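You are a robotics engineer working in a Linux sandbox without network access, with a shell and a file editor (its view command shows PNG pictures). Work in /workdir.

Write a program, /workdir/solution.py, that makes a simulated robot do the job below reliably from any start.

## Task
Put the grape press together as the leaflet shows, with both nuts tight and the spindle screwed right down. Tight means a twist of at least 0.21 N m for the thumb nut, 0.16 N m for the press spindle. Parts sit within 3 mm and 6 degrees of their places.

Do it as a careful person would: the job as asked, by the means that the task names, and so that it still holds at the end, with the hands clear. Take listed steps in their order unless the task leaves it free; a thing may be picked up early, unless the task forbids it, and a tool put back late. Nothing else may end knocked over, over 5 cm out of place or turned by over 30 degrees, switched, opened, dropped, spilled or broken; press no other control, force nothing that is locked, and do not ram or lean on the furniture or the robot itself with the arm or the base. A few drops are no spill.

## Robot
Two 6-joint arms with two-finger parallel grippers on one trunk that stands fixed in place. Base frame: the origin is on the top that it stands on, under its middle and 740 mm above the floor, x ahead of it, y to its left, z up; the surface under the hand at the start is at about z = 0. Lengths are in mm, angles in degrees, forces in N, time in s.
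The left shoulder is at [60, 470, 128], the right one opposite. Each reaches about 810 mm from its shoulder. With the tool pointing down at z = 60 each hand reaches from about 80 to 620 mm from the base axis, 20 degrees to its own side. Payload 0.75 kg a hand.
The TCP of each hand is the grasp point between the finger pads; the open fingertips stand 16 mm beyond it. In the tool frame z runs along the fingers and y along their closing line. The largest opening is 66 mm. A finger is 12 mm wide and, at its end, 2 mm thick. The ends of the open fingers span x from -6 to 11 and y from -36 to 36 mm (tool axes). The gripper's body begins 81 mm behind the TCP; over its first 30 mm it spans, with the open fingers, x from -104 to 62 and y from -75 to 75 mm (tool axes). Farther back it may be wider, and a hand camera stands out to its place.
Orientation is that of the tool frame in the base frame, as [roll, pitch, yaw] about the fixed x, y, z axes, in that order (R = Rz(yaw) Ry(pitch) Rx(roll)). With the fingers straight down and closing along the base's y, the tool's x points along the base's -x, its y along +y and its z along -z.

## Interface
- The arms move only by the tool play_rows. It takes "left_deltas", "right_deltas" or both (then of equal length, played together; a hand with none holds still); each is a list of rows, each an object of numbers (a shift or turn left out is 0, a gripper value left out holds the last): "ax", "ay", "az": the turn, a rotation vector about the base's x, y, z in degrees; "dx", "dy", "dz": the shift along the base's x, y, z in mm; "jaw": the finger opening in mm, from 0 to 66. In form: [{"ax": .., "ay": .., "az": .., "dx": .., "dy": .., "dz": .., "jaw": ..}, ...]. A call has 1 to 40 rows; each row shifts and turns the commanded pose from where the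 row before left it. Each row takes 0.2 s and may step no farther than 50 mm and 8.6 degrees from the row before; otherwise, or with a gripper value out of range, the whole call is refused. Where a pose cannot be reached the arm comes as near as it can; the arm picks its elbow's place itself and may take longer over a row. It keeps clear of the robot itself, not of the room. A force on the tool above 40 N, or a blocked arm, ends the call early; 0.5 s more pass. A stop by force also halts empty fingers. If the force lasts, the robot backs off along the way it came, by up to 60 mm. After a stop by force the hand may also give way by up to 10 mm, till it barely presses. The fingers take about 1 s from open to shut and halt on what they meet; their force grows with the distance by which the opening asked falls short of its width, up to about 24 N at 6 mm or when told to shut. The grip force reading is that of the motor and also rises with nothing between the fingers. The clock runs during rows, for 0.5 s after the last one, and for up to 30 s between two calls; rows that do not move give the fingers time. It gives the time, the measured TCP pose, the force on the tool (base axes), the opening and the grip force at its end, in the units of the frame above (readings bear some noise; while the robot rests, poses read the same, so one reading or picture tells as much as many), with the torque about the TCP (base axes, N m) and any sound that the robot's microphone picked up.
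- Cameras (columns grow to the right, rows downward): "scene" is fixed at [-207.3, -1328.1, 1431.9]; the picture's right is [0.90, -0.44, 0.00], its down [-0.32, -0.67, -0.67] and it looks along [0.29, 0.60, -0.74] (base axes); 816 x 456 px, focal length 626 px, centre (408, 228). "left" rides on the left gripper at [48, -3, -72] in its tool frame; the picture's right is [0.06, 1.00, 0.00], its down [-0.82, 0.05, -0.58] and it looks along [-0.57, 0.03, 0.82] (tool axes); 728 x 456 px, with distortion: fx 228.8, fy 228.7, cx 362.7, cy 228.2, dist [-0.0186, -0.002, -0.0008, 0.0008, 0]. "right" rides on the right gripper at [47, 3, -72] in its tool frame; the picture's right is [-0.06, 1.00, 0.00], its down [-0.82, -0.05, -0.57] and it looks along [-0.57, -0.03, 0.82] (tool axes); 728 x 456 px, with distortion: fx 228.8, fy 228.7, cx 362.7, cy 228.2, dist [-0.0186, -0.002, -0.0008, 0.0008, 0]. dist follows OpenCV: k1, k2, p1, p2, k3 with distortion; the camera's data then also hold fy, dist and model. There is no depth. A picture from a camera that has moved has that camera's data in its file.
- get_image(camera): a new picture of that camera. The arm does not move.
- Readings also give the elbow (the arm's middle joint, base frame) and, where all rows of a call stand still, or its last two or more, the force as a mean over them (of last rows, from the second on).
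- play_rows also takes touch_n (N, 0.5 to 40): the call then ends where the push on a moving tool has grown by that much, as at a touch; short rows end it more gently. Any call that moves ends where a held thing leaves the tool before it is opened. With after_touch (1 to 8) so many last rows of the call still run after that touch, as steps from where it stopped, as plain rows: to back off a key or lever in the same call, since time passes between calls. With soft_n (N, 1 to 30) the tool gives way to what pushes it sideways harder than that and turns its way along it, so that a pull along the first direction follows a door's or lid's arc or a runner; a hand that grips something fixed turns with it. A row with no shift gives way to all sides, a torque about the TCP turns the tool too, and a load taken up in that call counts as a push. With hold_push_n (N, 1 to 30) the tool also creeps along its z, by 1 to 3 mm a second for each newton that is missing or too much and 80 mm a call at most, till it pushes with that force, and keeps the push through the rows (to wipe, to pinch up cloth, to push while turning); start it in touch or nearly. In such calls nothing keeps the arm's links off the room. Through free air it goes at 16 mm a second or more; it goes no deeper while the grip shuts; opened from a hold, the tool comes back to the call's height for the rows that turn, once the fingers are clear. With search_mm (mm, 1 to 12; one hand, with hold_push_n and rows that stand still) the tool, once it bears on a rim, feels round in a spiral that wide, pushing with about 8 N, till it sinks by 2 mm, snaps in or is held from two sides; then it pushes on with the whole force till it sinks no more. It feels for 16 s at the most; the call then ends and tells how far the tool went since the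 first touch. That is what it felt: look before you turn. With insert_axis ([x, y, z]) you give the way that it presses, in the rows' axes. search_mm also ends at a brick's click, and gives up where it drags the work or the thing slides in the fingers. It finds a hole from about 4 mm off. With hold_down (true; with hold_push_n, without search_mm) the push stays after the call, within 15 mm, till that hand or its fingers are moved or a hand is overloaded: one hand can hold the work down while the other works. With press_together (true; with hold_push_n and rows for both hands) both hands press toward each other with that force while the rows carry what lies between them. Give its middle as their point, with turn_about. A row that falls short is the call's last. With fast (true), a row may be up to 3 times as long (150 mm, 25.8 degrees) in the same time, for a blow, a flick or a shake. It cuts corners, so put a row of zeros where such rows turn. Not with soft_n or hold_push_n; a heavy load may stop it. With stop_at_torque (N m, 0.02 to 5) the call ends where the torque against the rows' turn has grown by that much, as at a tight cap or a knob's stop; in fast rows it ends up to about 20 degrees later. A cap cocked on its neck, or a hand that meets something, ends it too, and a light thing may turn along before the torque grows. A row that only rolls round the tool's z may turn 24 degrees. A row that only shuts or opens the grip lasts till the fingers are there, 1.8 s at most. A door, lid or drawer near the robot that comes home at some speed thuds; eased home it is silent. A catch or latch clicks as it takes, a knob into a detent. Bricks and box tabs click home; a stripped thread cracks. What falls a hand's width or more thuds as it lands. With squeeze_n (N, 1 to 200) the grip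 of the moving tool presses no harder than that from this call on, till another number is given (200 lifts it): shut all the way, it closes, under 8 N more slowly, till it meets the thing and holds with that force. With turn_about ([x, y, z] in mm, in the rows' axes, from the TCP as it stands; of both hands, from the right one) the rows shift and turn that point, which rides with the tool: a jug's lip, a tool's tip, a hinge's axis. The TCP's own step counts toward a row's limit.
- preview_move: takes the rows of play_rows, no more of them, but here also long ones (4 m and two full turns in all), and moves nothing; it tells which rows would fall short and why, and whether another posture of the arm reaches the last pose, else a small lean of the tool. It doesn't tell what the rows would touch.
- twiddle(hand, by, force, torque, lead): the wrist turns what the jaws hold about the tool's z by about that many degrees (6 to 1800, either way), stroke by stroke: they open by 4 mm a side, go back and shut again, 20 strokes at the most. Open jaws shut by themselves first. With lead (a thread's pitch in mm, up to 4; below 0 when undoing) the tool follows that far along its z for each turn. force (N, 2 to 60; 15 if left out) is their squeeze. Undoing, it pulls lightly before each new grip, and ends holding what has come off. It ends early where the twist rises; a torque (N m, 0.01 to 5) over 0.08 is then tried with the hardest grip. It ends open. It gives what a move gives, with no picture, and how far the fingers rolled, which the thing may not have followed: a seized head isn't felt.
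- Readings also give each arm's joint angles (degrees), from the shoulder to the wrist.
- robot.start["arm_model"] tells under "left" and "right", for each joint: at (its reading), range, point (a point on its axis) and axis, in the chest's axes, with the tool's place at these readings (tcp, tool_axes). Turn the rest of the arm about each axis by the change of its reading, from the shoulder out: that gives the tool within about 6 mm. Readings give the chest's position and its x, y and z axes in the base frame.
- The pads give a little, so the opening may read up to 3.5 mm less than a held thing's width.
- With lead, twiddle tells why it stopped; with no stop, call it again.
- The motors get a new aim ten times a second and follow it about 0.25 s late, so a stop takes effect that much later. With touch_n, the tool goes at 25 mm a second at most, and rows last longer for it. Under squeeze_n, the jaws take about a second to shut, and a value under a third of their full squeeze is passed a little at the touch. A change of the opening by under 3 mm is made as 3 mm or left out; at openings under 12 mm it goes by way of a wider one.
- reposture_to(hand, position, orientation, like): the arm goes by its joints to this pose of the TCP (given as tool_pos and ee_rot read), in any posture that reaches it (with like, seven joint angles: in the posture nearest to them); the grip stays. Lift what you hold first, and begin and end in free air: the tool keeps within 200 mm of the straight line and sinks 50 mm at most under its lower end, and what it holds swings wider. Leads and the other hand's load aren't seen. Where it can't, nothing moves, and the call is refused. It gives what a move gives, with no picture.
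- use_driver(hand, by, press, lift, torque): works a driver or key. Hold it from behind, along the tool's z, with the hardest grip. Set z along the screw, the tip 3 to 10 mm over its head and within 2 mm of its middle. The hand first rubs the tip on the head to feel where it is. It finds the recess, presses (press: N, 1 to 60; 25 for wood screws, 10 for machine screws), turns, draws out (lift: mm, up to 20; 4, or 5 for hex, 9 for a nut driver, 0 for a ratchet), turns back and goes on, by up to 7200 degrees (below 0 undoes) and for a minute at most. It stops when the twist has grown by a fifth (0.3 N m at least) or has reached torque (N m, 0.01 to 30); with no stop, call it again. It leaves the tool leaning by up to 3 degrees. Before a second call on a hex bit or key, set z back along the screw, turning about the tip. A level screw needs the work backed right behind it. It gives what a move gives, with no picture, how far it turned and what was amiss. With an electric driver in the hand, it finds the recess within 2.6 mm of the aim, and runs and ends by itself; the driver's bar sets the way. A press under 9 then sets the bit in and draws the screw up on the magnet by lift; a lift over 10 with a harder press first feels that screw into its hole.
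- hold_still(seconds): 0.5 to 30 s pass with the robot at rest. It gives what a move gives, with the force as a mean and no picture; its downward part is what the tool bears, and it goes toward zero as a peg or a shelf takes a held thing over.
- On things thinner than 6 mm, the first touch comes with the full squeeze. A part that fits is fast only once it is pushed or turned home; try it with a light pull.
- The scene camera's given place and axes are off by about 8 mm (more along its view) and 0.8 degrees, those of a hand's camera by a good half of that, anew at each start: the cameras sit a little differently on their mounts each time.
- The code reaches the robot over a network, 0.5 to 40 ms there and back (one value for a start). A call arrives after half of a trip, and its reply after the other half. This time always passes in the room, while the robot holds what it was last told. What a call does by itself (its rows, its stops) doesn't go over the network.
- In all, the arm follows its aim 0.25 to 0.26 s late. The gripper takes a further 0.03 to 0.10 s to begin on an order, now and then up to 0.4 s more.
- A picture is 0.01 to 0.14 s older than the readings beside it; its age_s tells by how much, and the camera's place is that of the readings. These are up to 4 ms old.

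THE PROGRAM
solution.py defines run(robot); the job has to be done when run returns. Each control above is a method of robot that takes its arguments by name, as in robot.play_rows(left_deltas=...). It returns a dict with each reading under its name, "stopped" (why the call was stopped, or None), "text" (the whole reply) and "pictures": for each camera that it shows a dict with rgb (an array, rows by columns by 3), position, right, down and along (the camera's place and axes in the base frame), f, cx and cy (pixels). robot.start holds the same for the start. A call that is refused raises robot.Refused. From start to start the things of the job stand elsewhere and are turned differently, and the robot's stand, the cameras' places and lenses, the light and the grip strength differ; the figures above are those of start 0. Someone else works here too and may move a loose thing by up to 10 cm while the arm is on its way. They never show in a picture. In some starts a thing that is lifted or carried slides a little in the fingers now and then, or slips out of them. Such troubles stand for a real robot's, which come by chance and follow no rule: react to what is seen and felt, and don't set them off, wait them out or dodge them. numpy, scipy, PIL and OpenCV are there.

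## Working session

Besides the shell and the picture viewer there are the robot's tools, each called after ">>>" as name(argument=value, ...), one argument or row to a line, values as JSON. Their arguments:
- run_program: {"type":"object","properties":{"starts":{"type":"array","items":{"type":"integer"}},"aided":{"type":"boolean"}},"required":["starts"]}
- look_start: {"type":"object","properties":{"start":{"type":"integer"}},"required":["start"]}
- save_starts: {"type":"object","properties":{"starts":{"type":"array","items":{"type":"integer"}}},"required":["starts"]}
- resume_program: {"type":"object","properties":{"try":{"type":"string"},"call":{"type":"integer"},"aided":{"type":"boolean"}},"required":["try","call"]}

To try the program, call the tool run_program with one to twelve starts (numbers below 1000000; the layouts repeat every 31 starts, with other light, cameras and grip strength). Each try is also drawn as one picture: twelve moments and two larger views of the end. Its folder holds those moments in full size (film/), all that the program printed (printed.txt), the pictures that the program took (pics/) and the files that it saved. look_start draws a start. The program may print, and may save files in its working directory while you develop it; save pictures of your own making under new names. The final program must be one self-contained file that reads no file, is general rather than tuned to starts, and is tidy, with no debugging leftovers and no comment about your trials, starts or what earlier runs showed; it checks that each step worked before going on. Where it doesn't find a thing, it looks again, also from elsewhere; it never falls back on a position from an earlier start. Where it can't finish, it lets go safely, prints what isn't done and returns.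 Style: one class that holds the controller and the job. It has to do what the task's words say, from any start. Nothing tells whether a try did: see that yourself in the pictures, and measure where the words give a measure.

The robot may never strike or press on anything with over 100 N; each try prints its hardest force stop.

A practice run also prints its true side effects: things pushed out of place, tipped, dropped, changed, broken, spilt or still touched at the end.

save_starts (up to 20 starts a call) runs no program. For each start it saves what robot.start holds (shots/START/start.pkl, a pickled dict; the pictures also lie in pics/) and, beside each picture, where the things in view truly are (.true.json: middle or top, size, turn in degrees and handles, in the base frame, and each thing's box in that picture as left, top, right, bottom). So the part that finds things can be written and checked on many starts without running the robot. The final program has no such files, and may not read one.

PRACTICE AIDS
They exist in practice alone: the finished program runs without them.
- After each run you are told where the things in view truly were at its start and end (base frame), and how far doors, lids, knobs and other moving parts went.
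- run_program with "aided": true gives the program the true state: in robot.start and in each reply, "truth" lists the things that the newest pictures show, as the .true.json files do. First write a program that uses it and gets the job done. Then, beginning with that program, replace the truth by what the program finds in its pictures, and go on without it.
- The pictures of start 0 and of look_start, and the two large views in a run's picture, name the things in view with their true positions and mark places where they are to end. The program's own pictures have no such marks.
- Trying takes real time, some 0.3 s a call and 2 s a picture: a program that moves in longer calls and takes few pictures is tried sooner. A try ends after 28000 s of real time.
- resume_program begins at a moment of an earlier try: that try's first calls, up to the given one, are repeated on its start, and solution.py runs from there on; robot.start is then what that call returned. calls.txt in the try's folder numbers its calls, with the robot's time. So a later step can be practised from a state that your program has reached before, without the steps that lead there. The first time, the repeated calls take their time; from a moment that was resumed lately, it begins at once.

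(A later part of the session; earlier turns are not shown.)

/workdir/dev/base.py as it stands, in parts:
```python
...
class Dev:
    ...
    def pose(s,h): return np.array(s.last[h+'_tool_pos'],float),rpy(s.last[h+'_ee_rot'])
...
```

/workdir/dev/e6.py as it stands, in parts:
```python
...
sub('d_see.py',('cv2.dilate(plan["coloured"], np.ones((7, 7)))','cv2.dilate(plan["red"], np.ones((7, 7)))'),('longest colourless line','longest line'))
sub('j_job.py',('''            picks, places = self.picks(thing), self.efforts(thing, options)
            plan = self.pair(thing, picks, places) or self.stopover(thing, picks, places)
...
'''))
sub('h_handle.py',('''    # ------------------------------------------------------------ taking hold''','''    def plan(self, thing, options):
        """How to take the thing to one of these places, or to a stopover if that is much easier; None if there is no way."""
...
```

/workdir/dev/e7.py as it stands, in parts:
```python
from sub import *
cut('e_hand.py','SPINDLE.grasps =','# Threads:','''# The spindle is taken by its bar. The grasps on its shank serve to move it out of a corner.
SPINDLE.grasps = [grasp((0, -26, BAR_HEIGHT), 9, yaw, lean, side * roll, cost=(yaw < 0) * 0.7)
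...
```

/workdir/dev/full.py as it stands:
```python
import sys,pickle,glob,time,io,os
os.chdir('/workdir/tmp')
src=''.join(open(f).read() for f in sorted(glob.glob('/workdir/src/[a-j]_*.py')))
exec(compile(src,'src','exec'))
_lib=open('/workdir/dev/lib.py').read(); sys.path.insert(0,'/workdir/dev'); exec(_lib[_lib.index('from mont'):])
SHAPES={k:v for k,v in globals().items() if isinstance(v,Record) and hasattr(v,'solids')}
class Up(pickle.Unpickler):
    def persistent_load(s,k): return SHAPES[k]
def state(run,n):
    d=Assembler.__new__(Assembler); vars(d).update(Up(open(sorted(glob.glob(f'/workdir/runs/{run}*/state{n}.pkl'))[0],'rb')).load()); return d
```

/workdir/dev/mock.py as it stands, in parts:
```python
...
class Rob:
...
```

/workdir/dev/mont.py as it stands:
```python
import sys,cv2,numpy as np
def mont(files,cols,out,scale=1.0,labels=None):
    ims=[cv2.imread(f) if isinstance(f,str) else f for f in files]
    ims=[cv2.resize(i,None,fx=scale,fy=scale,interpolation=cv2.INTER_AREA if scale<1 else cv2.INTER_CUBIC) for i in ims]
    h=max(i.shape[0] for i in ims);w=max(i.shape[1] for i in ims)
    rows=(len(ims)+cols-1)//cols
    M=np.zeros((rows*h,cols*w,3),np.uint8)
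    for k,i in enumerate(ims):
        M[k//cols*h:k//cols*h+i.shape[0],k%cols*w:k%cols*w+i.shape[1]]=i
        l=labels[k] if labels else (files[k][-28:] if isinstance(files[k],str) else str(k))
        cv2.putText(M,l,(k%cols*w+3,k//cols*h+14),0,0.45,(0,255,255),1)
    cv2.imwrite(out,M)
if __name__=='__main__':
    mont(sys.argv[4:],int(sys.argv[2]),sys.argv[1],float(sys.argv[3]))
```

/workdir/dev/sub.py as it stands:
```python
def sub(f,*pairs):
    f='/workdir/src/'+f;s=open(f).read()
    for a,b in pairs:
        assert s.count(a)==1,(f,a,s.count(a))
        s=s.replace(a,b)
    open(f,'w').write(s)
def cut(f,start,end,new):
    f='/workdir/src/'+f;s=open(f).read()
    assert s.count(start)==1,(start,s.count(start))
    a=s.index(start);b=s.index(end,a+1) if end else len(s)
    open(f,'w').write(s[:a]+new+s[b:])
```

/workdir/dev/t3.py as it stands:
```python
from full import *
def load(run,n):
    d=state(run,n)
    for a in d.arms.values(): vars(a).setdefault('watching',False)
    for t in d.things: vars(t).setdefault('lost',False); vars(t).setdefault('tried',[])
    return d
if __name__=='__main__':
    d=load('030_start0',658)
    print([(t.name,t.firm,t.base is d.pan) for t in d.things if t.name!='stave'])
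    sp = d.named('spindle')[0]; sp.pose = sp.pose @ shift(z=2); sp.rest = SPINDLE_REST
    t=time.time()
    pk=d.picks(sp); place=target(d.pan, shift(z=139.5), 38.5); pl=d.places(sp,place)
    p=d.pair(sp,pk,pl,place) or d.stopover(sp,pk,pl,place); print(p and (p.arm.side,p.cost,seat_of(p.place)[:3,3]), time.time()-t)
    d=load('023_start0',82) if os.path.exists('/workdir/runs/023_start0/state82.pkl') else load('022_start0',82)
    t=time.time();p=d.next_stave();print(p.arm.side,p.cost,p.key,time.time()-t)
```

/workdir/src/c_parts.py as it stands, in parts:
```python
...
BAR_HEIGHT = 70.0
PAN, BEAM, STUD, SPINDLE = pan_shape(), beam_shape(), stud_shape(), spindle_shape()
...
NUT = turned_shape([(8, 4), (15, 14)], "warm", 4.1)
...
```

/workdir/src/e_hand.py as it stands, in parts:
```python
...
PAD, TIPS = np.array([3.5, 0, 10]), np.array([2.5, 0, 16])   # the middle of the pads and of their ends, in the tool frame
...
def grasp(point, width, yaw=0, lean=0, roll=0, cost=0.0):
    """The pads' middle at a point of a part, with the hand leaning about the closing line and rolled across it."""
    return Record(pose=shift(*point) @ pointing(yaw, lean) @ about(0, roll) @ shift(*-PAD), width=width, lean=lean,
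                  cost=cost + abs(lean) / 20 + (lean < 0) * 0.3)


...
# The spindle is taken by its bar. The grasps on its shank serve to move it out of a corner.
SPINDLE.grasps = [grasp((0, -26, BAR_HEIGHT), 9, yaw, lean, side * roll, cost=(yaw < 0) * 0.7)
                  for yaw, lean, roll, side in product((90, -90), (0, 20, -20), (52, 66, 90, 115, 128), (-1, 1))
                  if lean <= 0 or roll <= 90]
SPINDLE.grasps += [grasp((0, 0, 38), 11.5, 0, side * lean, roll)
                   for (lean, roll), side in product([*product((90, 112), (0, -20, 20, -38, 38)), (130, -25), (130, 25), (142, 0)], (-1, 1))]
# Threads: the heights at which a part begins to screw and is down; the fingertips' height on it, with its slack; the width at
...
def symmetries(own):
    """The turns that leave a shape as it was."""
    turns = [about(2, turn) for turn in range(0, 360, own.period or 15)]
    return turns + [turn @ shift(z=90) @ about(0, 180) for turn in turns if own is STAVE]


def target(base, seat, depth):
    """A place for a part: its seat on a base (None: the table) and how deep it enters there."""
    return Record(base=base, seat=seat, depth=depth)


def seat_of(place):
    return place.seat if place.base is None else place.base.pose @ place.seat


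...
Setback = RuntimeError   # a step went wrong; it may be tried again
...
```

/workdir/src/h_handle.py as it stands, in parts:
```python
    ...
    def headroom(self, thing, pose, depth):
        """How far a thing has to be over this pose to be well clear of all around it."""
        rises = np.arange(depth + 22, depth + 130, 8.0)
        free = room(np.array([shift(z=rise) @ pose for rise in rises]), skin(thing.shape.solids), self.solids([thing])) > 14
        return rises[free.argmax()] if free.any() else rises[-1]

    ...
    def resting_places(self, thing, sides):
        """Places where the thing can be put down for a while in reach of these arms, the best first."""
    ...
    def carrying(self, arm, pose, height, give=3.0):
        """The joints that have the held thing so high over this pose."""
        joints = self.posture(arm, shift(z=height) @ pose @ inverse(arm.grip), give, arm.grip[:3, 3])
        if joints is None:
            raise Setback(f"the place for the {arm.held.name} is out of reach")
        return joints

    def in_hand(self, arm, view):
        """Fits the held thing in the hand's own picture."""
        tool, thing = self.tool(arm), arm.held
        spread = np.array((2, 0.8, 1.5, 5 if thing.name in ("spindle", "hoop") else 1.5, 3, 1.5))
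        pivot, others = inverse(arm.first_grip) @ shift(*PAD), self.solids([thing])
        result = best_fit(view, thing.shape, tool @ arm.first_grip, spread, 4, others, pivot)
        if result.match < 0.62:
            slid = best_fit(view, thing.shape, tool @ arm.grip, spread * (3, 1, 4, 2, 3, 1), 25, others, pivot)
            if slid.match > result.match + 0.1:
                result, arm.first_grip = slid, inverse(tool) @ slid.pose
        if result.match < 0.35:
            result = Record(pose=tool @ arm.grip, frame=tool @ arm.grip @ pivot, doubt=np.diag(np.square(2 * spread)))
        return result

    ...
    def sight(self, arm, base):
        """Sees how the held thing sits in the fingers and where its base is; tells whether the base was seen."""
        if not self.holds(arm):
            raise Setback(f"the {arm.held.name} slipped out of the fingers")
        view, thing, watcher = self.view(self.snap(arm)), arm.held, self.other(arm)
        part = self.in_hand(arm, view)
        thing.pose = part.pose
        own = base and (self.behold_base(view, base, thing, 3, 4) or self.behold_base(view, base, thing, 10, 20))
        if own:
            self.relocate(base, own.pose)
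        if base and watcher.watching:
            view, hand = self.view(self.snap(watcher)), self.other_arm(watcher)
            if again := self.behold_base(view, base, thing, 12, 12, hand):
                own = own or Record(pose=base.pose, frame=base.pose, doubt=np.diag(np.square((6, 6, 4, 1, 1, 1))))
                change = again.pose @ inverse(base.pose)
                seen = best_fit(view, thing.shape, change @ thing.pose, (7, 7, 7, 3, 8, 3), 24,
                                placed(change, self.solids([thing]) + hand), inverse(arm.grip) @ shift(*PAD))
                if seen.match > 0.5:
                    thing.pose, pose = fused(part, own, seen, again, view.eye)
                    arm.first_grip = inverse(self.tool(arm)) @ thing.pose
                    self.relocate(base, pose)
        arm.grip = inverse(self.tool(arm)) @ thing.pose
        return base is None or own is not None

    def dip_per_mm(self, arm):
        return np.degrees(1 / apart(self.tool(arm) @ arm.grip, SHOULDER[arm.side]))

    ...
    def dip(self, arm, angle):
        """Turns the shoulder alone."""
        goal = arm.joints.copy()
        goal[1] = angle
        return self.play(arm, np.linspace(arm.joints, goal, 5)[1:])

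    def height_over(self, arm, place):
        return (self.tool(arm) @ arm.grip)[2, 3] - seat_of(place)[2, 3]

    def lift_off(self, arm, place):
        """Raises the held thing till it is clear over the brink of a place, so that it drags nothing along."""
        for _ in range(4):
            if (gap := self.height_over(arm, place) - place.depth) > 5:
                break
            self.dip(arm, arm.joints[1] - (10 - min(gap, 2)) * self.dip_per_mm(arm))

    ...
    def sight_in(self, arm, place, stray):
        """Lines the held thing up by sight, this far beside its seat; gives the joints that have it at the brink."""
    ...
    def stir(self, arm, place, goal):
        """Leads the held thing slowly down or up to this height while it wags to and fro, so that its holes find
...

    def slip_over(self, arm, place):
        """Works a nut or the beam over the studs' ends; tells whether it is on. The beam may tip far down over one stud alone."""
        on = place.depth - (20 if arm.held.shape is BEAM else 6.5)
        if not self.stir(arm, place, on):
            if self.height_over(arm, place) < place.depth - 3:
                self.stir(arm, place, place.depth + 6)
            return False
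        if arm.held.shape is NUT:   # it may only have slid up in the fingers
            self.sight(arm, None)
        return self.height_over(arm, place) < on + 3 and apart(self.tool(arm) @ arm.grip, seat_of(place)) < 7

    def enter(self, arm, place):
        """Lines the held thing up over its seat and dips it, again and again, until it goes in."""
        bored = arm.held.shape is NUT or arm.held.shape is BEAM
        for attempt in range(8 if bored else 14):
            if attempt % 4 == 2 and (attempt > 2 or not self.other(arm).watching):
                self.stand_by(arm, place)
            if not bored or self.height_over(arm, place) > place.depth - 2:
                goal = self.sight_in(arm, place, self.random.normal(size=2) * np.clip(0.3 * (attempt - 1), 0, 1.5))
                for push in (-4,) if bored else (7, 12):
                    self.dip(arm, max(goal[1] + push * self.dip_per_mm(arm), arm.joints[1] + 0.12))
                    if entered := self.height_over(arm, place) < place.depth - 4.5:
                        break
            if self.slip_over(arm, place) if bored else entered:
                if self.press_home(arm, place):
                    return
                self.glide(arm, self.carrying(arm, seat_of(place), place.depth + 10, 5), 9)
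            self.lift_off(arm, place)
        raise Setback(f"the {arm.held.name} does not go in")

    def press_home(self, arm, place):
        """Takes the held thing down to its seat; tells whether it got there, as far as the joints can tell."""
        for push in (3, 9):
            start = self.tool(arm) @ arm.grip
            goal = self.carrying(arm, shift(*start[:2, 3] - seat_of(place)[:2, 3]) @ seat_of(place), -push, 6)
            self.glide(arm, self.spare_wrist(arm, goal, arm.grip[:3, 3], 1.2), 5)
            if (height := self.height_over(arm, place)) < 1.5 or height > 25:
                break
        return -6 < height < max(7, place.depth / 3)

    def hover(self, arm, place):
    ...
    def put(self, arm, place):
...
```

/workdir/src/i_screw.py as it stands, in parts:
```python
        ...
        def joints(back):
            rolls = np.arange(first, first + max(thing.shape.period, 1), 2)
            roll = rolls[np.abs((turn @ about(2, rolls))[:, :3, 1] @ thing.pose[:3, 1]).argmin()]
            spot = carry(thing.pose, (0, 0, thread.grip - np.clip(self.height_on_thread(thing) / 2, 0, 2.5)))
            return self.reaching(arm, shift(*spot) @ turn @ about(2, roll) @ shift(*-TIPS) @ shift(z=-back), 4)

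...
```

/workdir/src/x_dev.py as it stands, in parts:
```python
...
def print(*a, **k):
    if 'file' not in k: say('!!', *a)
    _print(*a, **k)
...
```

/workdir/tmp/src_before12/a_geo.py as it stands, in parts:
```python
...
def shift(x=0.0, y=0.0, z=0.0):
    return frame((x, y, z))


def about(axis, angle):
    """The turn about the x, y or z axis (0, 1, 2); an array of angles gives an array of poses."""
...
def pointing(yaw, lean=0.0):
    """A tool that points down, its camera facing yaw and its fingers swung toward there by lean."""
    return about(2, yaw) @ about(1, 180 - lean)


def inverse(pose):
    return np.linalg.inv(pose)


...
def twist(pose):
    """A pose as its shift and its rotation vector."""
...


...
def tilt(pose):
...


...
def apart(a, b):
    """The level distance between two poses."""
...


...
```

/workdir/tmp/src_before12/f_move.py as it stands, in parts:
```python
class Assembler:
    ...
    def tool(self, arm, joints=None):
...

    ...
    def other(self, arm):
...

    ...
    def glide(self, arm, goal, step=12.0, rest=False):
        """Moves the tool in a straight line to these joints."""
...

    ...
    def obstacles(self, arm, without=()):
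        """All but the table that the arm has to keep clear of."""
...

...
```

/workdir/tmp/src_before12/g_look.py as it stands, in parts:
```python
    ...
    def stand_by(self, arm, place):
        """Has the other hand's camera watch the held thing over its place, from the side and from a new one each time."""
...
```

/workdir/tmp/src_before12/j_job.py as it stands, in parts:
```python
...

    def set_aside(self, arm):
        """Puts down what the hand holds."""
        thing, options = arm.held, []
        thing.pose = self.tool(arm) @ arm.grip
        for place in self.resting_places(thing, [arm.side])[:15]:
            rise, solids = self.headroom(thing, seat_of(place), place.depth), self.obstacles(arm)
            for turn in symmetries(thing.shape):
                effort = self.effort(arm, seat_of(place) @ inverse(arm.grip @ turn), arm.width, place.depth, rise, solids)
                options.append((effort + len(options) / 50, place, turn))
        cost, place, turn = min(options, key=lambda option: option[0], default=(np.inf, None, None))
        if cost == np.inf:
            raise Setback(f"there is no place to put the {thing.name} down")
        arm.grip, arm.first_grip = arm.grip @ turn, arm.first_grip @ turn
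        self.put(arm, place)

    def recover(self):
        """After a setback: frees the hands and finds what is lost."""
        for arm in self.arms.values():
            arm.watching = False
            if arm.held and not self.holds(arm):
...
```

```bash
cd /workdir/runs; for r in 04[1-4]*; do n=$(grep -n "pick spindle" $r/log.txt | head -1 | cut -d: -f1); [ -z "$n" ] && continue; echo "== $r"; tail -n +$n $r/log.txt | awk '/pick spindle/{print substr($0,1,100); p=1} /== spindle|Setback/{print; p=0} p&&/fit .* SPINDLE/{printf "%s:%s ", $2,$4} p&&/height .* of 38.5/{printf "[h %s] ", $3}' | cut -c1-420; done
```

```text
== 041_start7
929 pick spindle right at [ 278.7 -670.6   12.5] w 9 tilt 178 cost 3.4 to [ 428.4 -103.6  139.8]
936:0.65/0.64 943:0.59/0.32 943:0.62/0.34 945:0.58/0.32 945:0.65/0.33 946:0.66/0.96 948:0.59/0.32 948:0.64/0.33 949:0.61/0.93 [h 32.0] [h -1.5] 961:0.73/0.91 961:0.53/0.92 961:0.40/0.85 == spindle call 961 t=1762 cpu=275
!! Setback: the fingers did not get round the spindle.
== spindle call 1062 t=2050 cpu=294
== 042_start6
842 pick spindle right at [ -13.8 -178.2   14.2] w 9 tilt 38 cost 2.9 to [282.8 -55.3 139.1]
848:0.57/0.66 854:0.61/0.41 854:0.62/0.41 856:0.60/0.41 856:0.60/0.41 [h 30.2] [h -1.1] 866:0.63/0.84 866:0.50/0.84 866:0.27/0.77 == spindle call 866 t=1601 cpu=278
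== spindle call 928 t=1829 cpu=289
== 043_start11
799 pick spindle right at [ 224.8 -350.3   14.5] w 9 tilt 25 cost 6.8 to [370.  -80.   13.2]
806:0.50/0.43 813:0.65/0.31 818 pick spindle right at [370.  -80.   13.2] w 9 tilt 142 cost 2.2 to [327.1  79.7 139.6]
824:0.55/0.71 830:0.58/0.41 830:0.62/0.39 832:0.61/0.41 832:0.64/0.42 [h 29.2] [h -0.6] 840:0.74/0.90 840:0.67/0.90 840:0.27/0.83 840:0.29/0.79 840:0.22/0.86 840:0.25/0.84 840:0.22/0.88 840:0.24/0.91 840:0.20/0.82 840:0.21/0.91 == spindle call 840 t=1475 cpu=243
== spindle call 908 t=1725 cpu=262
== 043_start3
781 pick spindle right at [  40.5 -215.    11.4] w 11.5 tilt 47 cost 16.6 to [ 395.  -109.4   13.2]
788:0.70/0.57 795:0.25/0.24 795:0.23/0.36 800 pick spindle right at [ 395.  -109.4   13.2] w 9 tilt 142 cost 2.2 to [303.8  66.3 140.7]
!! Setback: the spindle has moved.
812 pick spindle right at [ 387.  -112.7   10.8] w 9 tilt 37 cost 2.9 to [303.8  66.3 140.7]
817:0.53/0.85 827:0.56/0.65 827:0.67/0.64 829:0.66/0.64 [h 31.6] [h 3.6] [h 0.8] 845:0.79/0.72 845:0.80/0.71 845:0.24/0.73 845:0.23/0.73 845:0.19/0.74 845:0.22/0.76 845:0.18/0.74 845:0.18/0.86 845:0.15/0.77 845:0.20/0.95 == spindle call 845 t=1515 cpu=243
== spindle call 906 t=1751 cpu=263
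== 043_start4
1199 pick spindle right at [ 175.9 -285.8   14.9] w 9 tilt 24 cost 7.8 to [190.  -20.   13.2]
1205:0.58/0.76 1212:0.26/0.45 1212:0.27/0.48 1218 pick spindle right at [190.  -20.   13.2] w 9 tilt 24 cost 2.5 to [397.3   1.  136.6]
!! Setback: the spindle has moved.
1230 pick spindle right at [212.7 -33.7  14.7] w 9 tilt 1 cost 3.1 to [397.3   1.  136.6]
1236:0.54/0.69 1242:0.55/0.30 1242:0.53/0.30 1244:0.57/0.30 1244:0.54/0.29 1245:0.56/1.00 1247:0.56/0.30 1247:0.56/0.30 1248:0.56/0.99 [h 42.3] [h 42.4] 1255:0.56/0.30 1255:0.57/0.30 1256:0.51/0.93 [h 31.8] [h 2.4] [h 2.5] 1270:0.60/0.81 1270:0.61/0.81 1270:0.22/0.69 1270:0.23/0.69 1270:0.21/0.72 1270:0.24/0.69 1270:0.25/0.78 1270:0.23/0.70 1270:0.22/0.86 1270:0.21/0.78 == spindle call 1270 t=2062 cpu=375
!! Setback: the spindle is not seen on its thread.
!! Setback: the fingers slid off the spindle.
!! Setback: the fingers slid off the spindle.
!! Setback: the fingers slid off the spindle.
!! Setback: the fingers slid off the spindle.
!! Setback: the fingers slid off the spindle.
    raise Setback("a step was tried too often")
== 043_start43
848 pick spindle right at [ 297.  -491.    12.5] w 9 tilt 37 cost 2.2 to [337.1 -61.1 139.6]
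857:0.57/0.65 863:0.59/0.37 863:0.62/0.39 865:0.58/0.37 865:0.57/0.39 869:0.58/0.35 869:0.63/0.39 873:0.64/0.37 [h 32.4] [h -2.0] 883:0.63/0.81 883:0.61/0.81 883:0.31/0.82 883:0.26/0.87 883:0.28/0.79 883:0.21/0.92 883:0.26/0.92 883:0.23/0.89 883:0.28/0.91 883:0.31/0.91 == spindle call 883 t=1586 cpu=279
== spindle call 950 t=1838 cpu=301
== 043_start9
842 pick spindle right at [ 132.8 -344.    13.5] w 9 tilt 180 cost 2.2 to [ 289.8 -155.7  139.5]
848:0.53/0.66 854:0.62/0.32 856:0.54/0.33 856:0.59/0.33 [h 34.1] [h 30.3] [h -1.0] 868:0.60/0.85 868:0.34/0.83 868:0.29/0.80 868:0.34/0.84 868:0.32/0.81 868:0.36/0.88 868:0.31/0.82 868:0.31/0.89 868:0.35/0.87 868:0.32/0.77 868:0.23/0.74 868:0.25/0.76 868:0.31/0.76 868:0.21/0.82 868:0.26/0.79 868:0.24/0.86 868:0.26/0.83 == spindle call 868 t=1509 cpu=287
!! Setback: the fingers did not get round the spindle.
== spindle call 950 t=1785 cpu=319
== 044_start0
949 pick spindle right at [ 255.4 -571.8   13.1] w 9 tilt 26 cost 7.9 to [185.   -9.4  13.2]
954:0.66/0.63 961:0.52/0.26 961:0.57/0.26 966 pick spindle right at [185.   -9.4  13.2] w 9 tilt 156 cost 5.0 to [ 384.9 -119.9  139.6]
971:0.50/0.75 982:0.32/0.39 982:0.41/0.40 984:0.37/0.42 984:0.40/0.40 987:0.34/0.42 987:0.41/0.43 [h 31.3] [h -0.7] 994:0.35/0.83 994:0.40/0.78 994:0.27/0.89 994:0.23/0.86 994:0.31/0.87 == spindle call 994 t=1696 cpu=259
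!! Setback: the spindle is not seen on its thread.
!! Setback: the spindle does not sit in its place.
1024 pick spindle right at [379.2   3.9  14.9] w 9 tilt 24 cost 4.3 to [ 386.2 -119.4  140.3]
1032:0.53/0.47 1041:0.49/0.27 1041:0.63/0.27 1043:0.62/0.27 1043:0.57/0.33 [h 40.9] [h 40.9] [h 40.9] [h 45.1] 1049:0.61/0.27 1049:0.57/0.32 [h 41.8] [h 42.0] [h 42.0] [h 45.4] 1057:0.66/0.27 1058:0.63/0.94 1062:0.62/0.30 1062:0.62/0.30 1063:0.60/0.93 1066:0.58/0.30 1066:0.52/0.35 1067:0.61/0.94 [h 40.4] [h 40.3] [h 40.3] [h 47.7] 1071:0.55/0.32 1071:0.55/0.36 1072:0.61/0.93 [h 40.6] [h 40.3] [h 40.3] [h 44.6] 1082:0
== spindle call 1183 t=2160 cpu=370
== 044_start1
931 pick spindle right at [ 314.8 -693.8   14.2] w 9 tilt 1 cost 2.6 to [ 366.3 -121.8  140.6]
937:0.65/0.85 944:0.62/0.64 944:0.63/0.63 946:0.65/0.64 947:0.57/0.69 949:0.62/0.65 949:0.63/0.69 950:0.60/0.67 956:0.60/0.64 956:0.61/0.64 957:0.63/0.67 [h 36.2] [h 32.0] [h -1.0] 969:0.73/0.69 969:0.62/0.73 969:0.28/0.67 969:0.33/0.69 969:0.20/0.66 969:0.26/0.66 == spindle call 969 t=1715 cpu=266
== spindle call 1034 t=1947 cpu=280
== 044_start10
893 pick spindle right at [ 208.4 -467.4   13. ] w 9 tilt 37 cost 1.1 to [388.4  42.5 139.4]
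900:0.54/0.66 907:0.48/0.41 907:0.51/0.42 909:0.53/0.43 909:0.59/0.41 916:0.41/0.42 916:0.55/0.42 920:0.48/0.43 920:0.51/0.42 [h 28.5] [h -0.0] 928:0.52/0.89 928:0.48/0.89 928:0.38/0.89 928:0.34/0.83 == spindle call 928 t=1556 cpu=237
== spindle call 1014 t=1834 cpu=254
== 044_start2
757 pick spindle right at [  93.9 -173.4   12.6] w 9 tilt 155 cost 5.1 to [277.4  32.6 140.3]
765:0.50/0.74 773:0.26/0.36 773:0.29/0.36 775:0.23/0.38 775:0.27/0.42 [h 30.8] [h 0.3] 786:0.39/0.80 786:0.20/0.89 786:0.17/0.90 786:0.18/0.86 789:0.22/0.95 789:0.22/0.95 789:0.20/0.97 795:0.32/0.91 795:0.30/0.92 795:0.26/0.93 798:0.24/0.96 798:0.25/0.94 798:0.22/0.95 !! Setback: the spindle does not sit in its place.
!! Setback: no grasp takes the spindle to its place.
!! Setback: no grasp takes the spindle to its place.
!! Setback: no grasp takes the spindle to its place.
!! Setback: no grasp takes the spindle to its place.
!! Setback: no grasp takes the spindle to its place.
!! Setback: no grasp takes the spindle to its place.
!! Setback: no grasp takes the spindle to its place.
    raise Setback("a step was tried too often")
== 044_start8
967 pick spindle right at [ 173.5 -366.3   12.2] w 9 tilt 37 cost 1.4 to [ 418.9 -128.1  139.9]
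973:0.64/0.64 980:0.62/0.40 980:0.62/0.40 982:0.52/0.41 982:0.58/0.40 987:0.61/0.40 987:0.62/0.40 [h 39.5] [h 39.6] [h 39.6] [h 44.1] 993:0.61/0.38 993:0.63/0.38 [h 40.0] [h 39.8] [h 39.8] [h 40.3] [h 43.6] 1001:0.57/0.41 1001:0.55/0.43 1002:0.70/0.67 1011:0.61/0.41 1011:0.62/0.41 1012:0.67/0.71 [h 32.2] [h -1.9] 1024:0.60/0.88 1024:0.60/0.88 1024:0.59/0.86 1024:0.59/0.87 1024:0.28/0.86 == spindle call 1024 t=1749 cp
== spindle call 1090 t=1980 cpu=255
```

```bash
cd /workdir/dev; cat > t49.py <<'EOF'
from lib import *
import collections
S=collections.defaultdict(list)
for d in sorted(glob.glob('/workdir/runs/04[1-4]*')):
    meta,fits=pickle.load(open(d+'/meta.pkl','rb'))
    by=collections.defaultdict(list)
    for f in fits:
        if f[0] in meta and meta[f[0]]['grip'] is not None and f[2] not in('group','STUD'): by[f[0],f[2]].append(f[5])
    for (n,name),m in by.items(): S[name].append((max(m),d[-11:],n))
for k,v in S.items():
    m=np.array([x[0] for x in v]); print(k,len(m),np.percentile(m,[1,5,25,50]),[(round(a,2),b,c) for a,b,c in v if a<0.42][:14])
EOF
python t49.py; cat mock.py | head -80
```

```text
DRAIN 46 [0.51 0.65 0.72 0.77] []
STAVE 685 [0.65 0.71 0.79 0.84] []
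HOOP 51 [0.43 0.51 0.74 0.8 ] []
PLATE 64 [0.48 0.57 0.67 0.71] [(np.float64(0.39), '043_start10', 622)]
BEAM 254 [0.35 0.4  0.66 0.78] [(np.float64(0.39), '041_start12', 593), (np.float64(0.35), '041_start12', 595), (np.float64(0.41), '041_start12', 600), (np.float64(0.41), '041_start12', 631), (np.float64(0.41), '041_start12', 647), (np.float64(0.39), '041_start12', 655), (np.float64(0.39), '041_start12', 666), (np.float64(0.38), '041_start12', 675), (np.float64(0.4), '041_start12', 683), (np.float64(0.33), '041_start12', 699), (np.float64(0.33), '041_start12', 715), (np.float64(0.38), '041_start12', 726), (np.float64(0.36), '041_start12', 742), (np.float64(0.41), '041_start12', 752)]
NUT 171 [0.6  0.68 0.72 0.74] []
SPINDLE 54 [0.26 0.29 0.57 0.61] [(np.float64(0.25), '/043_start3', 795), (np.float64(0.27), '/043_start4', 1212), (np.float64(0.41), '/044_start0', 982), (np.float64(0.4), '/044_start0', 984), (np.float64(0.41), '/044_start0', 987), (np.float64(0.29), '/044_start2', 773), (np.float64(0.27), '/044_start2', 775)]
"""kinematic mock: mock.py layout... (planning only)"""
from t3 import *
import traceback
np.set_printoptions(precision=0,suppress=True,linewidth=200)
class Rob:
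    class Refused(Exception): pass
class Mock(Assembler):
    def take_aim(s,arm): arm.sure=True; arm.aim=arm.joints.copy()
    def send(s,arm,aims,jaw=None,**o):
        if jaw is not None: s.set_jaw(arm,jaw)
        if len(aims): arm.joints=np.array(aims[-1]); arm.aim=arm.joints.copy()
        return True
    def play(s,arm,path,learn=False,rest=False,**o):
        if min(joint_room(arm.side,np.array(path)))<-3 and joint_room(arm.side,arm.joints)>-1: s.note(f'<limit {min(joint_room(arm.side,np.array(path))):.0f}>')
        return s.send(arm,path,**o)
    def note(s,t): s.log.append(t)
    def relax(s,arm): pass
    def set_jaw(s,arm,o,**k): arm.gap=o if o else arm.width-1
    def snap(s,arm): return None
    def view(s,shot): return None
    def observe(s,*a,**k): return True
    def behold_member(s,*a): return True
    def last_look(s,*a): return True
    def gauge(s,*a): pass
    def tighten(s,*a): return True,0.4
    def search(s,thing): s.note('<search>'); thing.lost=False
    def sight(s,arm,base): arm.held.pose=s.tool(arm)@arm.grip; return True
    def wind(s,arm,thing,*a,**k):
        super().wind(arm,thing,*a,**k); return s.height_on_thread(thing)>0
    def pick(s,p):
        s.note(f'{p.thing.name[:3]}.{p.arm.side[0]}{p.width}/{180-tilt(p.thing.pose@p.turn@p.hold):.0f}:{p.cost:.0f}'+('' if p.place.base is s.pan else '>')); super().pick(p)
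    def stance(s,t):
        r=super().stance(t); s.note(f'S{r[0].side[0]}{r[2]}'); return r
    def recover(s): s.note('!!'); super().recover()
def layout(k):
    run={0:'030_start0',1:'023_start1',2:'039_start2',3:'039_start3'}.get(k,f'040_start{k}')
    if k==0: run='022_start0'
    if not glob.glob(f'/workdir/runs/{run}'): run=f'043_start{k}'
    D=glob.glob(f'/workdir/runs/{run}')[0]; st=sorted(int(f.split('state')[1][:-4]) for f in glob.glob(D+'/state*.pkl'))[0]
    d=load(run,st); d.__class__=Mock; d.robot=Rob(); d.log=[]; d.wanted=[]
    def put(name,own,pose):
        d.things[:]=[t for t in d.things if t.name!=name]; t=d.add(name,own,pose@looks_of(own)[0].rest); t.rest=looks_of(own)[0].rest
    if k==4: put('spindle',SPINDLE,shift(110,-305)@about(2,-164)); put('drain board',DRAIN,shift(549,-232))
    if k==12: put('spindle',SPINDLE,shift(272,-559)@about(2,-109))
    if k==11: put('leaflet',LEAFLET,shift(606,112))
    d.unknown=[]; d.wall=max(590,d.pan.pose[1,3]+675)
    return d
def play(d,steps=None):
    t=time.time()
    try: d.assemble(steps or d.steps()); [d.park(a) for a in d.arms.values()]; r='OK'
    except Exception as e: r='FAILED '+repr(e)+(traceback.format_exc() if not isinstance(e,Setback) else '')
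    return f'{r} {time.time()-t:.0f}s '+' '.join(d.log)
import full; full.MOST_TRIES=4
if __name__=='__main__':
    for k in map(int,sys.argv[1:]): print(k,play(layout(k)),flush=True)
```

```bash
cd /workdir/runs; for r in 044_start8 044_start10 044_start0 044_start1; do echo "== $r"; grep -B4 "did not get round the thumb" $r/log.txt | grep -v "fit\|truth" | cut -c1-150 | head -12; done
```

```text
== 044_start8
932   wind -113>36 False twist -0.19 tips [-114.8   -1.4  174.4] F [0.4, 0.3, 1.0] T [0.07, 0.0, -0.19] g 26.9
935   gauge [-115.     0.   167.7] change [-0.7  1.   0.6 -0.1]
!! Setback: the fingers did not get round the thumb nut.
== 044_start10
742   wind -115>34 False twist -0.22 tips [-115.3    0.   175.2] F [-1.2, 0.5, 0.9] T [-0.13, -0.06, -0.22] g 27.0
745   gauge [-115.    -0.   169.1] change [ 0.1 -0.1 -0.5 -0.6]
!! Setback: the fingers did not get round the thumb nut.
== 044_start0
916   wind -114>24 False twist -0.20 tips [114.8  -0.4 176.5] F [-0.6, -0.1, 0.6] T [0.07, -0.04, -0.2] g 27.1
919   gauge [115.    0.  168.6] change [ 0.4 -0.5  0.5 -0.3]
!! Setback: the fingers did not get round the thumb nut.
== 044_start1
777   wind -40>-9 False twist -0.20 tips [116.5  -0.7 175.6] F [0.3, -0.2, 0.0] T [0.09, 0.13, -0.17] g 26.9
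780   gauge [115.    0.  166.2] change [-0.1  0.1 -0.5  2. ]
!! Setback: the fingers did not get round the thumb nut.
```

```bash
cd /workdir/runs; grep -E "^(93[1-9]|94[0-2]) " 044_start8/trace.txt | cut -c1-200; echo;  grep -E "^(74[1-9]|75[0-1]) " 044_start10/trace.txt | cut -c1-200; cd ../dev; python - <<'EOF'
import pickle,numpy as np
np.set_printoptions(precision=1,suppress=True,linewidth=200)
for r,a,b in(('044_start8',932,942),('044_start10',742,751)):
    for j in pickle.load(open(f'/workdir/runs/{r}/joints.pkl','rb')):
        if a<=j['n']<=b: print(j['n'],'a0',j['a0'],'a',j['a'],'q',j['q'],j['ok'])
EOF
```

```text
931 play_ r 4 d [-0.9 -0.1 -0.6 -0.   0.1 -0.2] p [ 410.2 -238.8  191.9] q [  32.5   12.6   80.5    1.8   87.8 -113.3] F [1.1, 1.7, -0.5] T [0.02, -0.01, 0.01] g 39.8 0.1 
932 play_ r 40 d [   0.     0.     0.    -1.9    7.7 -229.1] p [ 413.7 -240.6  191.8] q [32.2 12.7 80.4  1.6 87.4 35.5] F [0.4, 0.3, 1.0] T [0.07, 0.0, -0.19] g 26.9 31.8 STOP
933 play_ r 1 d [ 0.3  0.5 11.   0.9 -1.4  0.1] p [ 413.7 -240.6  191.9] q [32.2 12.7 80.4  1.6 87.4 35.2] F [-1.9, -1.7, -11.3] T [0.21, -0.21, -0.15] g 26.9 31.9 
934 play_ r 7 d [ 0.   0.   0.  -0.2 -1.5 44.2] p [ 414.8 -239.   196.1] q [ 31.9  12.6  79.8   2.4  87.7 -10.2] F [0.4, 0.9, -2.3] T [0.03, -0.17, -0.03] g 39.8 0.1 
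936 play_ r 4 d [-2.  -2.1 -2.6 -0.3  0.8  0.1] p [ 412.8 -240.9  194.9] q [ 31.9  12.6  80.    2.4  88.1 -10.4] F [3.2, 2.2, -1.6] T [0.18, -0.17, 0.0] g 39.8 0.0 
937 play_ r 4 d [-1.5 -1.6 -0.8 -0.3  0.4  0.1] p [ 410.5 -241.6  194.4] q [ 31.9  12.5  80.1   2.6  88.7 -10.4] F [-0.4, 1.1, -3.3] T [0.14, -0.15, -0.01] g 39.8 0.0 
938 play_ r 4 d [ 2.4  3.2 -0.3  1.3 -1.8 -1.7] p [ 413.5 -240.   195.9] q [31.8 11.4 81.5  2.5 85.9 -9. ] F [4.1, 2.7, 0.5] T [-0.09, 0.0, -0.01] g 39.8 0.1 
939 play_ r 4 d [-2.  -2.3 -0.9 -0.2  0.4  0.1] p [ 410.3 -243.3  191.2] q [31.8 11.4 82.4  2.5 86.2 -9.1] F [-2.8, -0.8, -4.1] T [0.13, -0.12, 0.02] g 39.8 0.1 
940 play_ r 4 d [ 2.2  2.7  0.4  0.  -0.1  0.3] p [ 414.2 -240.4  198.5] q [31.8 11.4 80.9  2.4 86.4 -9.3] F [3.0, 1.6, 2.6] T [0.02, 0.08, -0.01] g 39.8 0.1 
941 play_ r 4 d [-3.1 -3.7 -1.5 -0.4  0.5  0. ] p [ 411.2 -242.3  194. ] q [31.8 11.4 81.9  2.4 86.4 -9.3] F [1.7, 1.9, -0.6] T [0.06, -0.11, -0.03] g 39.8 0.0 
942 play_ r 4 d [ 2.6  3.7 -0.3  0.1 -0.   0.2] p [ 413.7 -240.3  195.2] q [31.9 11.9 81.   2.4 86.6 -9.5] F [-3.6, -3.0, -2.5] T [0.11, -0.22, -0.03] g 39.8 0.0 

741 play_ l 29 d [  0.    0.    0.   -3.5   4.9 229.9] p [383.5 156.3 192.3] q [ 44.   18.4  71.9   0.2  89.8 115. ] F [2.3, -2.8, 0.3] T [0.09, 0.06, -0.05] g 39.9 0.0 
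742 play_ l 40 d [   0.     0.     0.     3.5   -4.8 -229.9] p [382.5 155.8 192.3] q [ 44.1  18.5  71.8   0.5  90.1 -34.5] F [-1.2, 0.5, 0.9] T [-0.13, -0.06, -0.22] g 27.0 27.8 STOP
743 play_ l 1 d [ 0.2 -0.4 12.2 -1.3 -1.3  0. ] p [382.5 155.8 192.3] q [ 44.1  18.5  71.8   0.4  90.1 -34.2] F [0.5, -0.8, -8.6] T [-0.02, -0.16, -0.18] g 27.0 28.1 
744 play_ l 7 d [ 0.   0.   0.  -0.5  1.  45.1] p [383.1 156.  196.5] q [44.4 18.4 71.1 -0.5 90.7 11.8] F [1.0, -0.4, -1.9] T [0.1, 0.13, -0.03] g 39.9 0.0 
746 play_ l 4 d [-3.6  1.7 -3.   0.8  0.6 -0. ] p [380.9 157.3 194.5] q [44.5 18.4 71.5 -0.6 91.  12. ] F [4.4, -2.9, -0.1] T [-0.1, -0.07, -0.04] g 39.9 0.1 
747 play_ l 4 d [ 3.6 -4.4 -0.7 -1.1 -1.2 -0. ] p [383.4 153.1 192.6] q [44.7 18.4 72.  -0.6 89.2 12.2] F [1.5, 1.0, -3.3] T [-0.14, -0.07, -0.05] g 39.9 0.2 
748 play_ l 4 d [-1.8  0.1 -0.6  0.3  0.2  0. ] p [382.6 152.9 192.6] q [44.8 18.4 72.  -0.7 89.4 12.4] F [2.6, -2.6, -0.4] T [0.0, 0.05, -0.04] g 39.9 0.0 
749 play_ l 4 d [-1.   0.  -0.5  0.2  0.1  0. ] p [380.4 153.3 190.1] q [45.  18.3 72.5 -0.9 89.3 12.5] F [0.3, 1.4, -2.9] T [-0.14, -0.12, -0.03] g 39.9 0.1 
750 play_ l 4 d [ 2.8  0.   0.3 -0.  -0.3 -1.5] p [382.5 152.7 195.6] q [44.9 18.3 71.5 -0.9 89.8 10.9] F [0.7, -1.5, -0.1] T [0.09, 0.13, -0.02] g 39.9 0.2 
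751 play_ l 4 d [-3.5  1.3 -1.2  0.5  0.5  0. ] p [380.7 154.4 191.4] q [44.9 18.3 72.3 -0.9 89.6 10.9] F [1.7, -1.5, -2.4] T [-0.09, -0.14, -0.01] g 39.9 0.1 
932 a0 [  32.6   11.3   80.2    1.9   87.9 -113.2] a [32.2 12.5 80.6  1.6 87.4 35.6] q [32.2 12.5 80.6  1.6 87.4 35.6] False
933 a0 [32.2 12.5 80.6  1.6 87.4 35.6] a [32.3 11.4 80.1  1.6 87.3 35.5] q [32.2 12.5 80.5  1.6 87.4 35.3] True
934 a0 [32.3 11.4 80.1  1.6 87.3 35.5] a [32.3 11.4 80.1  1.6 87.3 -8.7] q [ 31.9  12.5  79.8   2.4  87.7 -10.2] True
936 a0 [ 32.1  11.4  79.7   2.3  87.4 -10. ] a [ 32.   11.4  80.1   2.4  87.7 -10.2] q [ 31.8  12.4  80.1   2.4  88.1 -10.3] True
937 a0 [ 32.   11.4  80.1   2.4  87.7 -10.2] a [ 31.9  11.3  80.4   2.4  88.  -10.4] q [ 31.9  12.4  80.3   2.5  88.6 -10.3] True
938 a0 [ 31.9  11.3  80.4   2.4  88.2 -10.4] a [32.  10.5 81.6  2.5 85.6 -8.6] q [31.9 11.3 81.5  2.5 86.  -8.9] True
939 a0 [32.  10.5 81.6  2.5 85.6 -8.6] a [31.9 10.2 82.1  2.5 85.8 -8.9] q [31.7 11.2 82.5  2.5 86.1 -9. ] True
940 a0 [31.9 10.2 82.1  2.5 85.8 -8.9] a [32.1 10.8 81.2  2.5 86.  -9. ] q [31.8 11.3 81.   2.4 86.3 -9.3] True
941 a0 [32.1 10.8 81.2  2.5 86.  -9. ] a [31.9 10.4 82.1  2.4 86.2 -9.2] q [31.8 11.3 81.8  2.5 86.5 -9.3] True
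942 a0 [31.9 10.4 82.1  2.4 86.2 -9.2] a [32.1 11.2 81.1  2.5 86.4 -9.2] q [31.8 11.8 81.   2.4 86.6 -9.5] True
742 a0 [ -43.9   17.    71.5   -0.3   90.  -115.4] a [-44.1  18.4  71.8  -0.4  90.2  34.4] q [-44.1  18.4  71.8  -0.4  90.2  34.4] False
743 a0 [-44.1  18.4  71.8  -0.4  90.2  34.4] a [-44.1  17.2  71.4  -0.5  90.1  34.4] q [-44.1  18.4  71.8  -0.4  90.2  34.2] True
744 a0 [-44.1  17.2  71.4  -0.5  90.1  34.4] a [-44.1  17.2  71.4  -0.5  90.1 -10.7] q [-44.4  18.3  71.2   0.5  90.7 -11.9] True
746 a0 [-44.2  17.2  71.2   0.3  90.2 -11.7] a [-44.4  17.1  72.    0.4  90.6 -11.9] q [-44.5  18.3  71.7   0.5  90.9 -12. ] True
747 a0 [-44.4  17.1  72.    0.4  90.6 -11.9] a [-44.5  17.1  72.1   0.5  88.9 -12. ] q [-44.7  18.3  72.    0.6  89.2 -12.3] True
748 a0 [-44.5  17.1  72.1   0.5  88.9 -12.1] a [-44.7  17.1  72.2   0.6  89.1 -12.3] q [-44.8  18.3  72.    0.7  89.4 -12.4] True
749 a0 [-44.7  17.1  72.2   0.6  89.1 -12.3] a [-44.8  17.1  72.3   0.7  89.2 -12.4] q [-45.1  18.2  72.5   0.9  89.3 -12.6] True
750 a0 [-44.9  17.1  72.3   0.7  89.2 -12.4] a [-44.7  17.4  71.9   0.9  89.2 -10.7] q [-44.9  18.2  71.5   0.9  89.8 -10.9] True
751 a0 [-44.7  17.4  71.9   0.9  89.4 -10.7] a [-44.9  17.1  72.4   0.9  89.7 -10.9] q [-44.9  18.2  72.4   0.9  89.6 -10.9] True
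```

```bash
cd /workdir/dev; cp -r ../src ../tmp/src_before13; python - <<'EOF'
from sub import *
sub('e_hand.py',
('''    """The pads' middle at a point of a part, with the hand leaning about the closing line and rolled across it."""
    return Record(pose=shift(*point) @ pointing(yaw, lean) @ about(0, roll) @ shift(*-PAD), width=width, lean=lean,
                  cost=cost + abs(lean) / 20 + (lean < 0) * 0.3)''',
'''    """The pads' middle at a point of a part, with the hand rolled across the closing line and then leaning about it."""
    return Record(pose=shift(*point) @ pointing(yaw) @ about(0, roll) @ about(1, -lean) @ shift(*-PAD), width=width,
                  cost=cost + abs(lean) / 20 + (lean < 0) * 0.3)'''),
('''SPINDLE.grasps = [grasp((0, -26, BAR_HEIGHT), 9, yaw, lean, side * roll, cost=(yaw < 0) * 0.7)
                  for yaw, lean, roll, side in product((90, -90), (0, 20, -20), (52, 66, 90, 115, 128), (-1, 1))
                  if lean <= 0 or roll <= 90]
SPINDLE.grasps += [grasp((0, 0, 38), 11.5, 0, side * lean, roll)
                   for (lean, roll), side in product([*product((90, 112), (0, -20, 20, -38, 38)), (130, -25), (130, 25), (142, 0)], (-1, 1))]''',
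'''SPINDLE.grasps = [grasp((0, -26 - abs(lean) / 10, BAR_HEIGHT), 9, yaw, lean, side * roll, cost=(yaw < 0) * 0.7 + abs(lean) / 12)
                  for yaw, lean, roll, side in product((90, -90), (0, 18, -18), (52, 66, 90, 115, 128), (-1, 1))]
SPINDLE.grasps += [grasp((0, 0, 38), 11.5, yaw, side * lean)
                   for lean, yaw, side in product((90, 112, 130, 142), (0, -20, 20, -38, 38), (-1, 1))]'''))
EOF
grep -n "\.lean\b" ../src/[a-j]_*.py; cat sub.py; cat full.py | head -30
```

```text
def sub(f,*pairs):
    f='/workdir/src/'+f;s=open(f).read()
    for a,b in pairs:
        assert s.count(a)==1,(f,a,s.count(a))
        s=s.replace(a,b)
    open(f,'w').write(s)
def cut(f,start,end,new):
    f='/workdir/src/'+f;s=open(f).read()
    assert s.count(start)==1,(start,s.count(start))
    a=s.index(start);b=s.index(end,a+1) if end else len(s)
    open(f,'w').write(s[:a]+new+s[b:])
import sys,pickle,glob,time,io,os
os.chdir('/workdir/tmp')
src=''.join(open(f).read() for f in sorted(glob.glob('/workdir/src/[a-j]_*.py')))
exec(compile(src,'src','exec'))
_lib=open('/workdir/dev/lib.py').read(); sys.path.insert(0,'/workdir/dev'); exec(_lib[_lib.index('from mont'):])
SHAPES={k:v for k,v in globals().items() if isinstance(v,Record) and hasattr(v,'solids')}
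class Up(pickle.Unpickler):
    def persistent_load(s,k): return SHAPES[k]
def state(run,n):
    d=Assembler.__new__(Assembler); vars(d).update(Up(open(sorted(glob.glob(f'/workdir/runs/{run}*/state{n}.pkl'))[0],'rb')).load()); return d
```

```bash
cd /workdir/dev; python - <<'EOF'
from sub import *
sub('h_handle.py',
('''        if result.match < 0.35:
            result = Record(pose=tool @ arm.grip, frame=tool @ arm.grip @ pivot, doubt=np.diag(np.square(2 * spread)))
''','''        if result.match < 0.35:
            result = Record(pose=tool @ arm.grip, frame=tool @ arm.grip @ pivot, doubt=np.diag(np.square(2 * spread)), match=0)
'''),
('''        thing.pose = part.pose
        own =''','''        if thing.shape is SPINDLE and base is self.pan and not part.match:   # beside its hole it would sink just as freely
            raise Setback("the spindle has turned in the fingers")
        thing.pose = part.pose
        own ='''))
cut('h_handle.py','    def slip_over(','    def press_home(','''    def slip_over(self, arm, place):
        """Works a nut or the beam down its studs, or else off them again; tells whether it is down.

        The beam may tip far down over one stud alone, and a nut may only slide up in the fingers."""
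        on = place.depth - (20 if arm.held.shape is BEAM else 6.5)
        if down := self.stir(arm, place, on):
            if arm.held.shape is NUT:
                self.sight(arm, None)
            down = self.height_over(arm, place) < on + 3 and apart(self.tool(arm) @ arm.grip, seat_of(place)) < 7
        if down and (self.press_home(arm, place) or self.stir(arm, place, 5)):
            return True
        if self.height_over(arm, place) < place.depth - 3:
            self.stir(arm, place, place.depth + 6)
        return False

    def drop_in(self, arm, place, brink):
        """Dips the held thing from over the brink and presses it home; tells whether it went in."""
        for push in (7, 12):
            self.dip(arm, max(brink[1] + push * self.dip_per_mm(arm), arm.joints[1] + 0.12))
            if self.height_over(arm, place) < place.depth - 4.5:
                if self.press_home(arm, place):
                    return True
                self.glide(arm, self.carrying(arm, seat_of(place), place.depth + 10, 5), 9)
                break
        return False

    def enter(self, arm, place):
        """Lines the held thing up over its seat and lowers it, again and again, until it goes in."""
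        bored = arm.held.shape is NUT or arm.held.shape is BEAM
        for attempt in range(8 if bored else 14):
            if attempt % 4 == 2 and (attempt > 2 or not self.other(arm).watching):
                self.stand_by(arm, place)
            if not bored or self.height_over(arm, place) > place.depth - 2:
                brink = self.sight_in(arm, place, self.random.normal(size=2) * np.clip(0.3 * (attempt - 1), 0, 1.5))
                if bored:
                    self.dip(arm, max(brink[1] - 4 * self.dip_per_mm(arm), arm.joints[1] + 0.12))
            if self.slip_over(arm, place) if bored else self.drop_in(arm, place, brink):
                return
            self.lift_off(arm, place)
        raise Setback(f"the {arm.held.name} does not go in")

''')
cut('j_job.py','    def set_aside(','    def recover(','''    def set_aside(self, arm):
        """Puts down what the hand holds; from a little above the table, if it has slid in the fingers."""
        thing, options, solids = arm.held, [], self.obstacles(arm)
        thing.pose = self.tool(arm) @ arm.grip
        places = self.resting_places(thing, [arm.side])
        for first, lift in product(range(0, len(places), 15), (0, 5, 11)):
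            for place in places[first:first + 15]:
                place = target(place.base, shift(z=lift * (place.base is None)) @ place.seat, place.depth)
                rise = self.headroom(thing, seat_of(place), place.depth)
                for turn in symmetries(thing.shape):
                    effort = self.effort(arm, seat_of(place) @ inverse(arm.grip @ turn), arm.width, place.depth, rise, solids)
                    options += [(effort + len(options) / 50, place, turn)] * bool(effort < np.inf)
            if options:
                _, place, turn = min(options, key=lambda option: option[0])
                arm.grip, arm.first_grip = arm.grip @ turn, arm.first_grip @ turn
                return self.put(arm, place)
        raise Setback(f"there is no place to put the {thing.name} down")

''')
EOF
cd /workdir/runs; grep -n "no place to put" 044_start4/log.txt 044_start13/log.txt | head; grep "== trouble" 044_start4/log.txt 044_start13/log.txt | head -20
```

```text
044_start4/log.txt:1409:!! Setback: there is no place to put the thumb nut down.
044_start4/log.txt:1412:!! Setback: there is no place to put the thumb nut down.
044_start4/log.txt:1415:!! Setback: there is no place to put the thumb nut down.
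044_start4/log.txt:1418:!! Setback: there is no place to put the thumb nut down.
044_start4/log.txt:1421:!! Setback: there is no place to put the thumb nut down.
044_start4/log.txt:1424:!! Setback: there is no place to put the thumb nut down.
044_start4/log.txt:1427:!! Setback: there is no place to put the thumb nut down.
044_start13/log.txt:1092:!! Setback: there is no place to put the beam down.
044_start13/log.txt:1095:!! Setback: there is no place to put the beam down.
044_start13/log.txt:1098:!! Setback: there is no place to put the beam down.
044_start4/log.txt:== trouble call 65 t=152 cpu=64
044_start4/log.txt:== trouble call 830 t=1310 cpu=385
044_start4/log.txt:== trouble call 1035 t=1616 cpu=499
044_start4/log.txt:== trouble call 1036 t=1616 cpu=499
044_start4/log.txt:== trouble call 1037 t=1616 cpu=500
044_start4/log.txt:== trouble call 1038 t=1616 cpu=501
044_start4/log.txt:== trouble call 1039 t=1616 cpu=501
044_start4/log.txt:== trouble call 1040 t=1616 cpu=502
044_start4/log.txt:== trouble call 1041 t=1616 cpu=503
044_start13/log.txt:== trouble call 561 t=842 cpu=178
044_start13/log.txt:== trouble call 868 t=1282 cpu=345
044_start13/log.txt:== trouble call 869 t=1282 cpu=346
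044_start13/log.txt:== trouble call 870 t=1282 cpu=346
044_start13/log.txt:== trouble call 871 t=1282 cpu=347
044_start13/log.txt:== trouble call 872 t=1282 cpu=347
044_start13/log.txt:== trouble call 873 t=1282 cpu=347
044_start13/log.txt:== trouble call 874 t=1282 cpu=348
```

```bash
cd /workdir/dev; cat > t50.py <<'EOF'
from mock import *
for run,n in (('044_start4',1035),('044_start13',868)):
    d=load(run,n); d.__class__=Mock; d.robot=Rob(); d.log=[]
    for a in d.arms.values():
        if a.held:
            t=time.time(); print(run,a.held.name,'grip',twist(a.grip),'tilt',tilt(d.tool(a)@a.grip))
            th=a.held
            try: d.set_aside(a); print('ok',th.pose[:3,3],time.time()-t,d.log)
            except Setback as e: print(e,time.time()-t)
EOF
OMP_NUM_THREADS=1 python t50.py; ../dev/lg 044_start13 . 160 | grep -B12 -m1 "no place to put"
```

```text
044_start4 thumb nut grip [  1.   1.  13.  80. 139.  12.] tilt 17.52547851514936
ok [470. 330.   5.] 1.0579214096069336 []
044_start13 beam grip [   7.    3.   21.    7. -125.   -1.] tilt 2.1417671412395887
ok [450. 310.   5.] 0.658637285232544 []
855   height 28.8 of 38.0 off [ 0.6 -3.7] F [3.3, -1.4, 20.1] gap 32.0
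858   sight False grip change [ 0.2  0.   0.1  0.1 -0.3 -0. ] on base [ -0.1   2.1 204.8   0.6  -0.4   0.2] tilt 1.7
863   line_up 5 calls; miss [-0.4 -0.4  0.2] ang [-0.4 -0.8  0. ] 
864   height 35.3 of 38.0 off [0.5 1. ] F [-1.5, 0.6, -1.3] gap 32.0
865   height 30.2 of 38.0 off [1.4 0.7] F [-5.3, 4.1, -1.8] gap 32.0
865   height 30.2 of 38.0 off [1.4 0.7] F [-5.3, 4.1, -1.8] gap 32.0
866   sight True grip change [ 0.5  0.1  0.2  0.1 -0.4 -0. ] on base  tilt 0.6
866   threaded True [-115.3    1.4   30.8  114.6    1.6   29.2]
867   height 27.4 of 38.0 off [ 2.6 -1.2] F [4.9, -6.4, 20] gap 32.0
!! Setback: the beam does not go in.
868 RECOVER
== trouble call 868 t=1282 cpu=345
!! Setback: there is no place to put the beam down.
```

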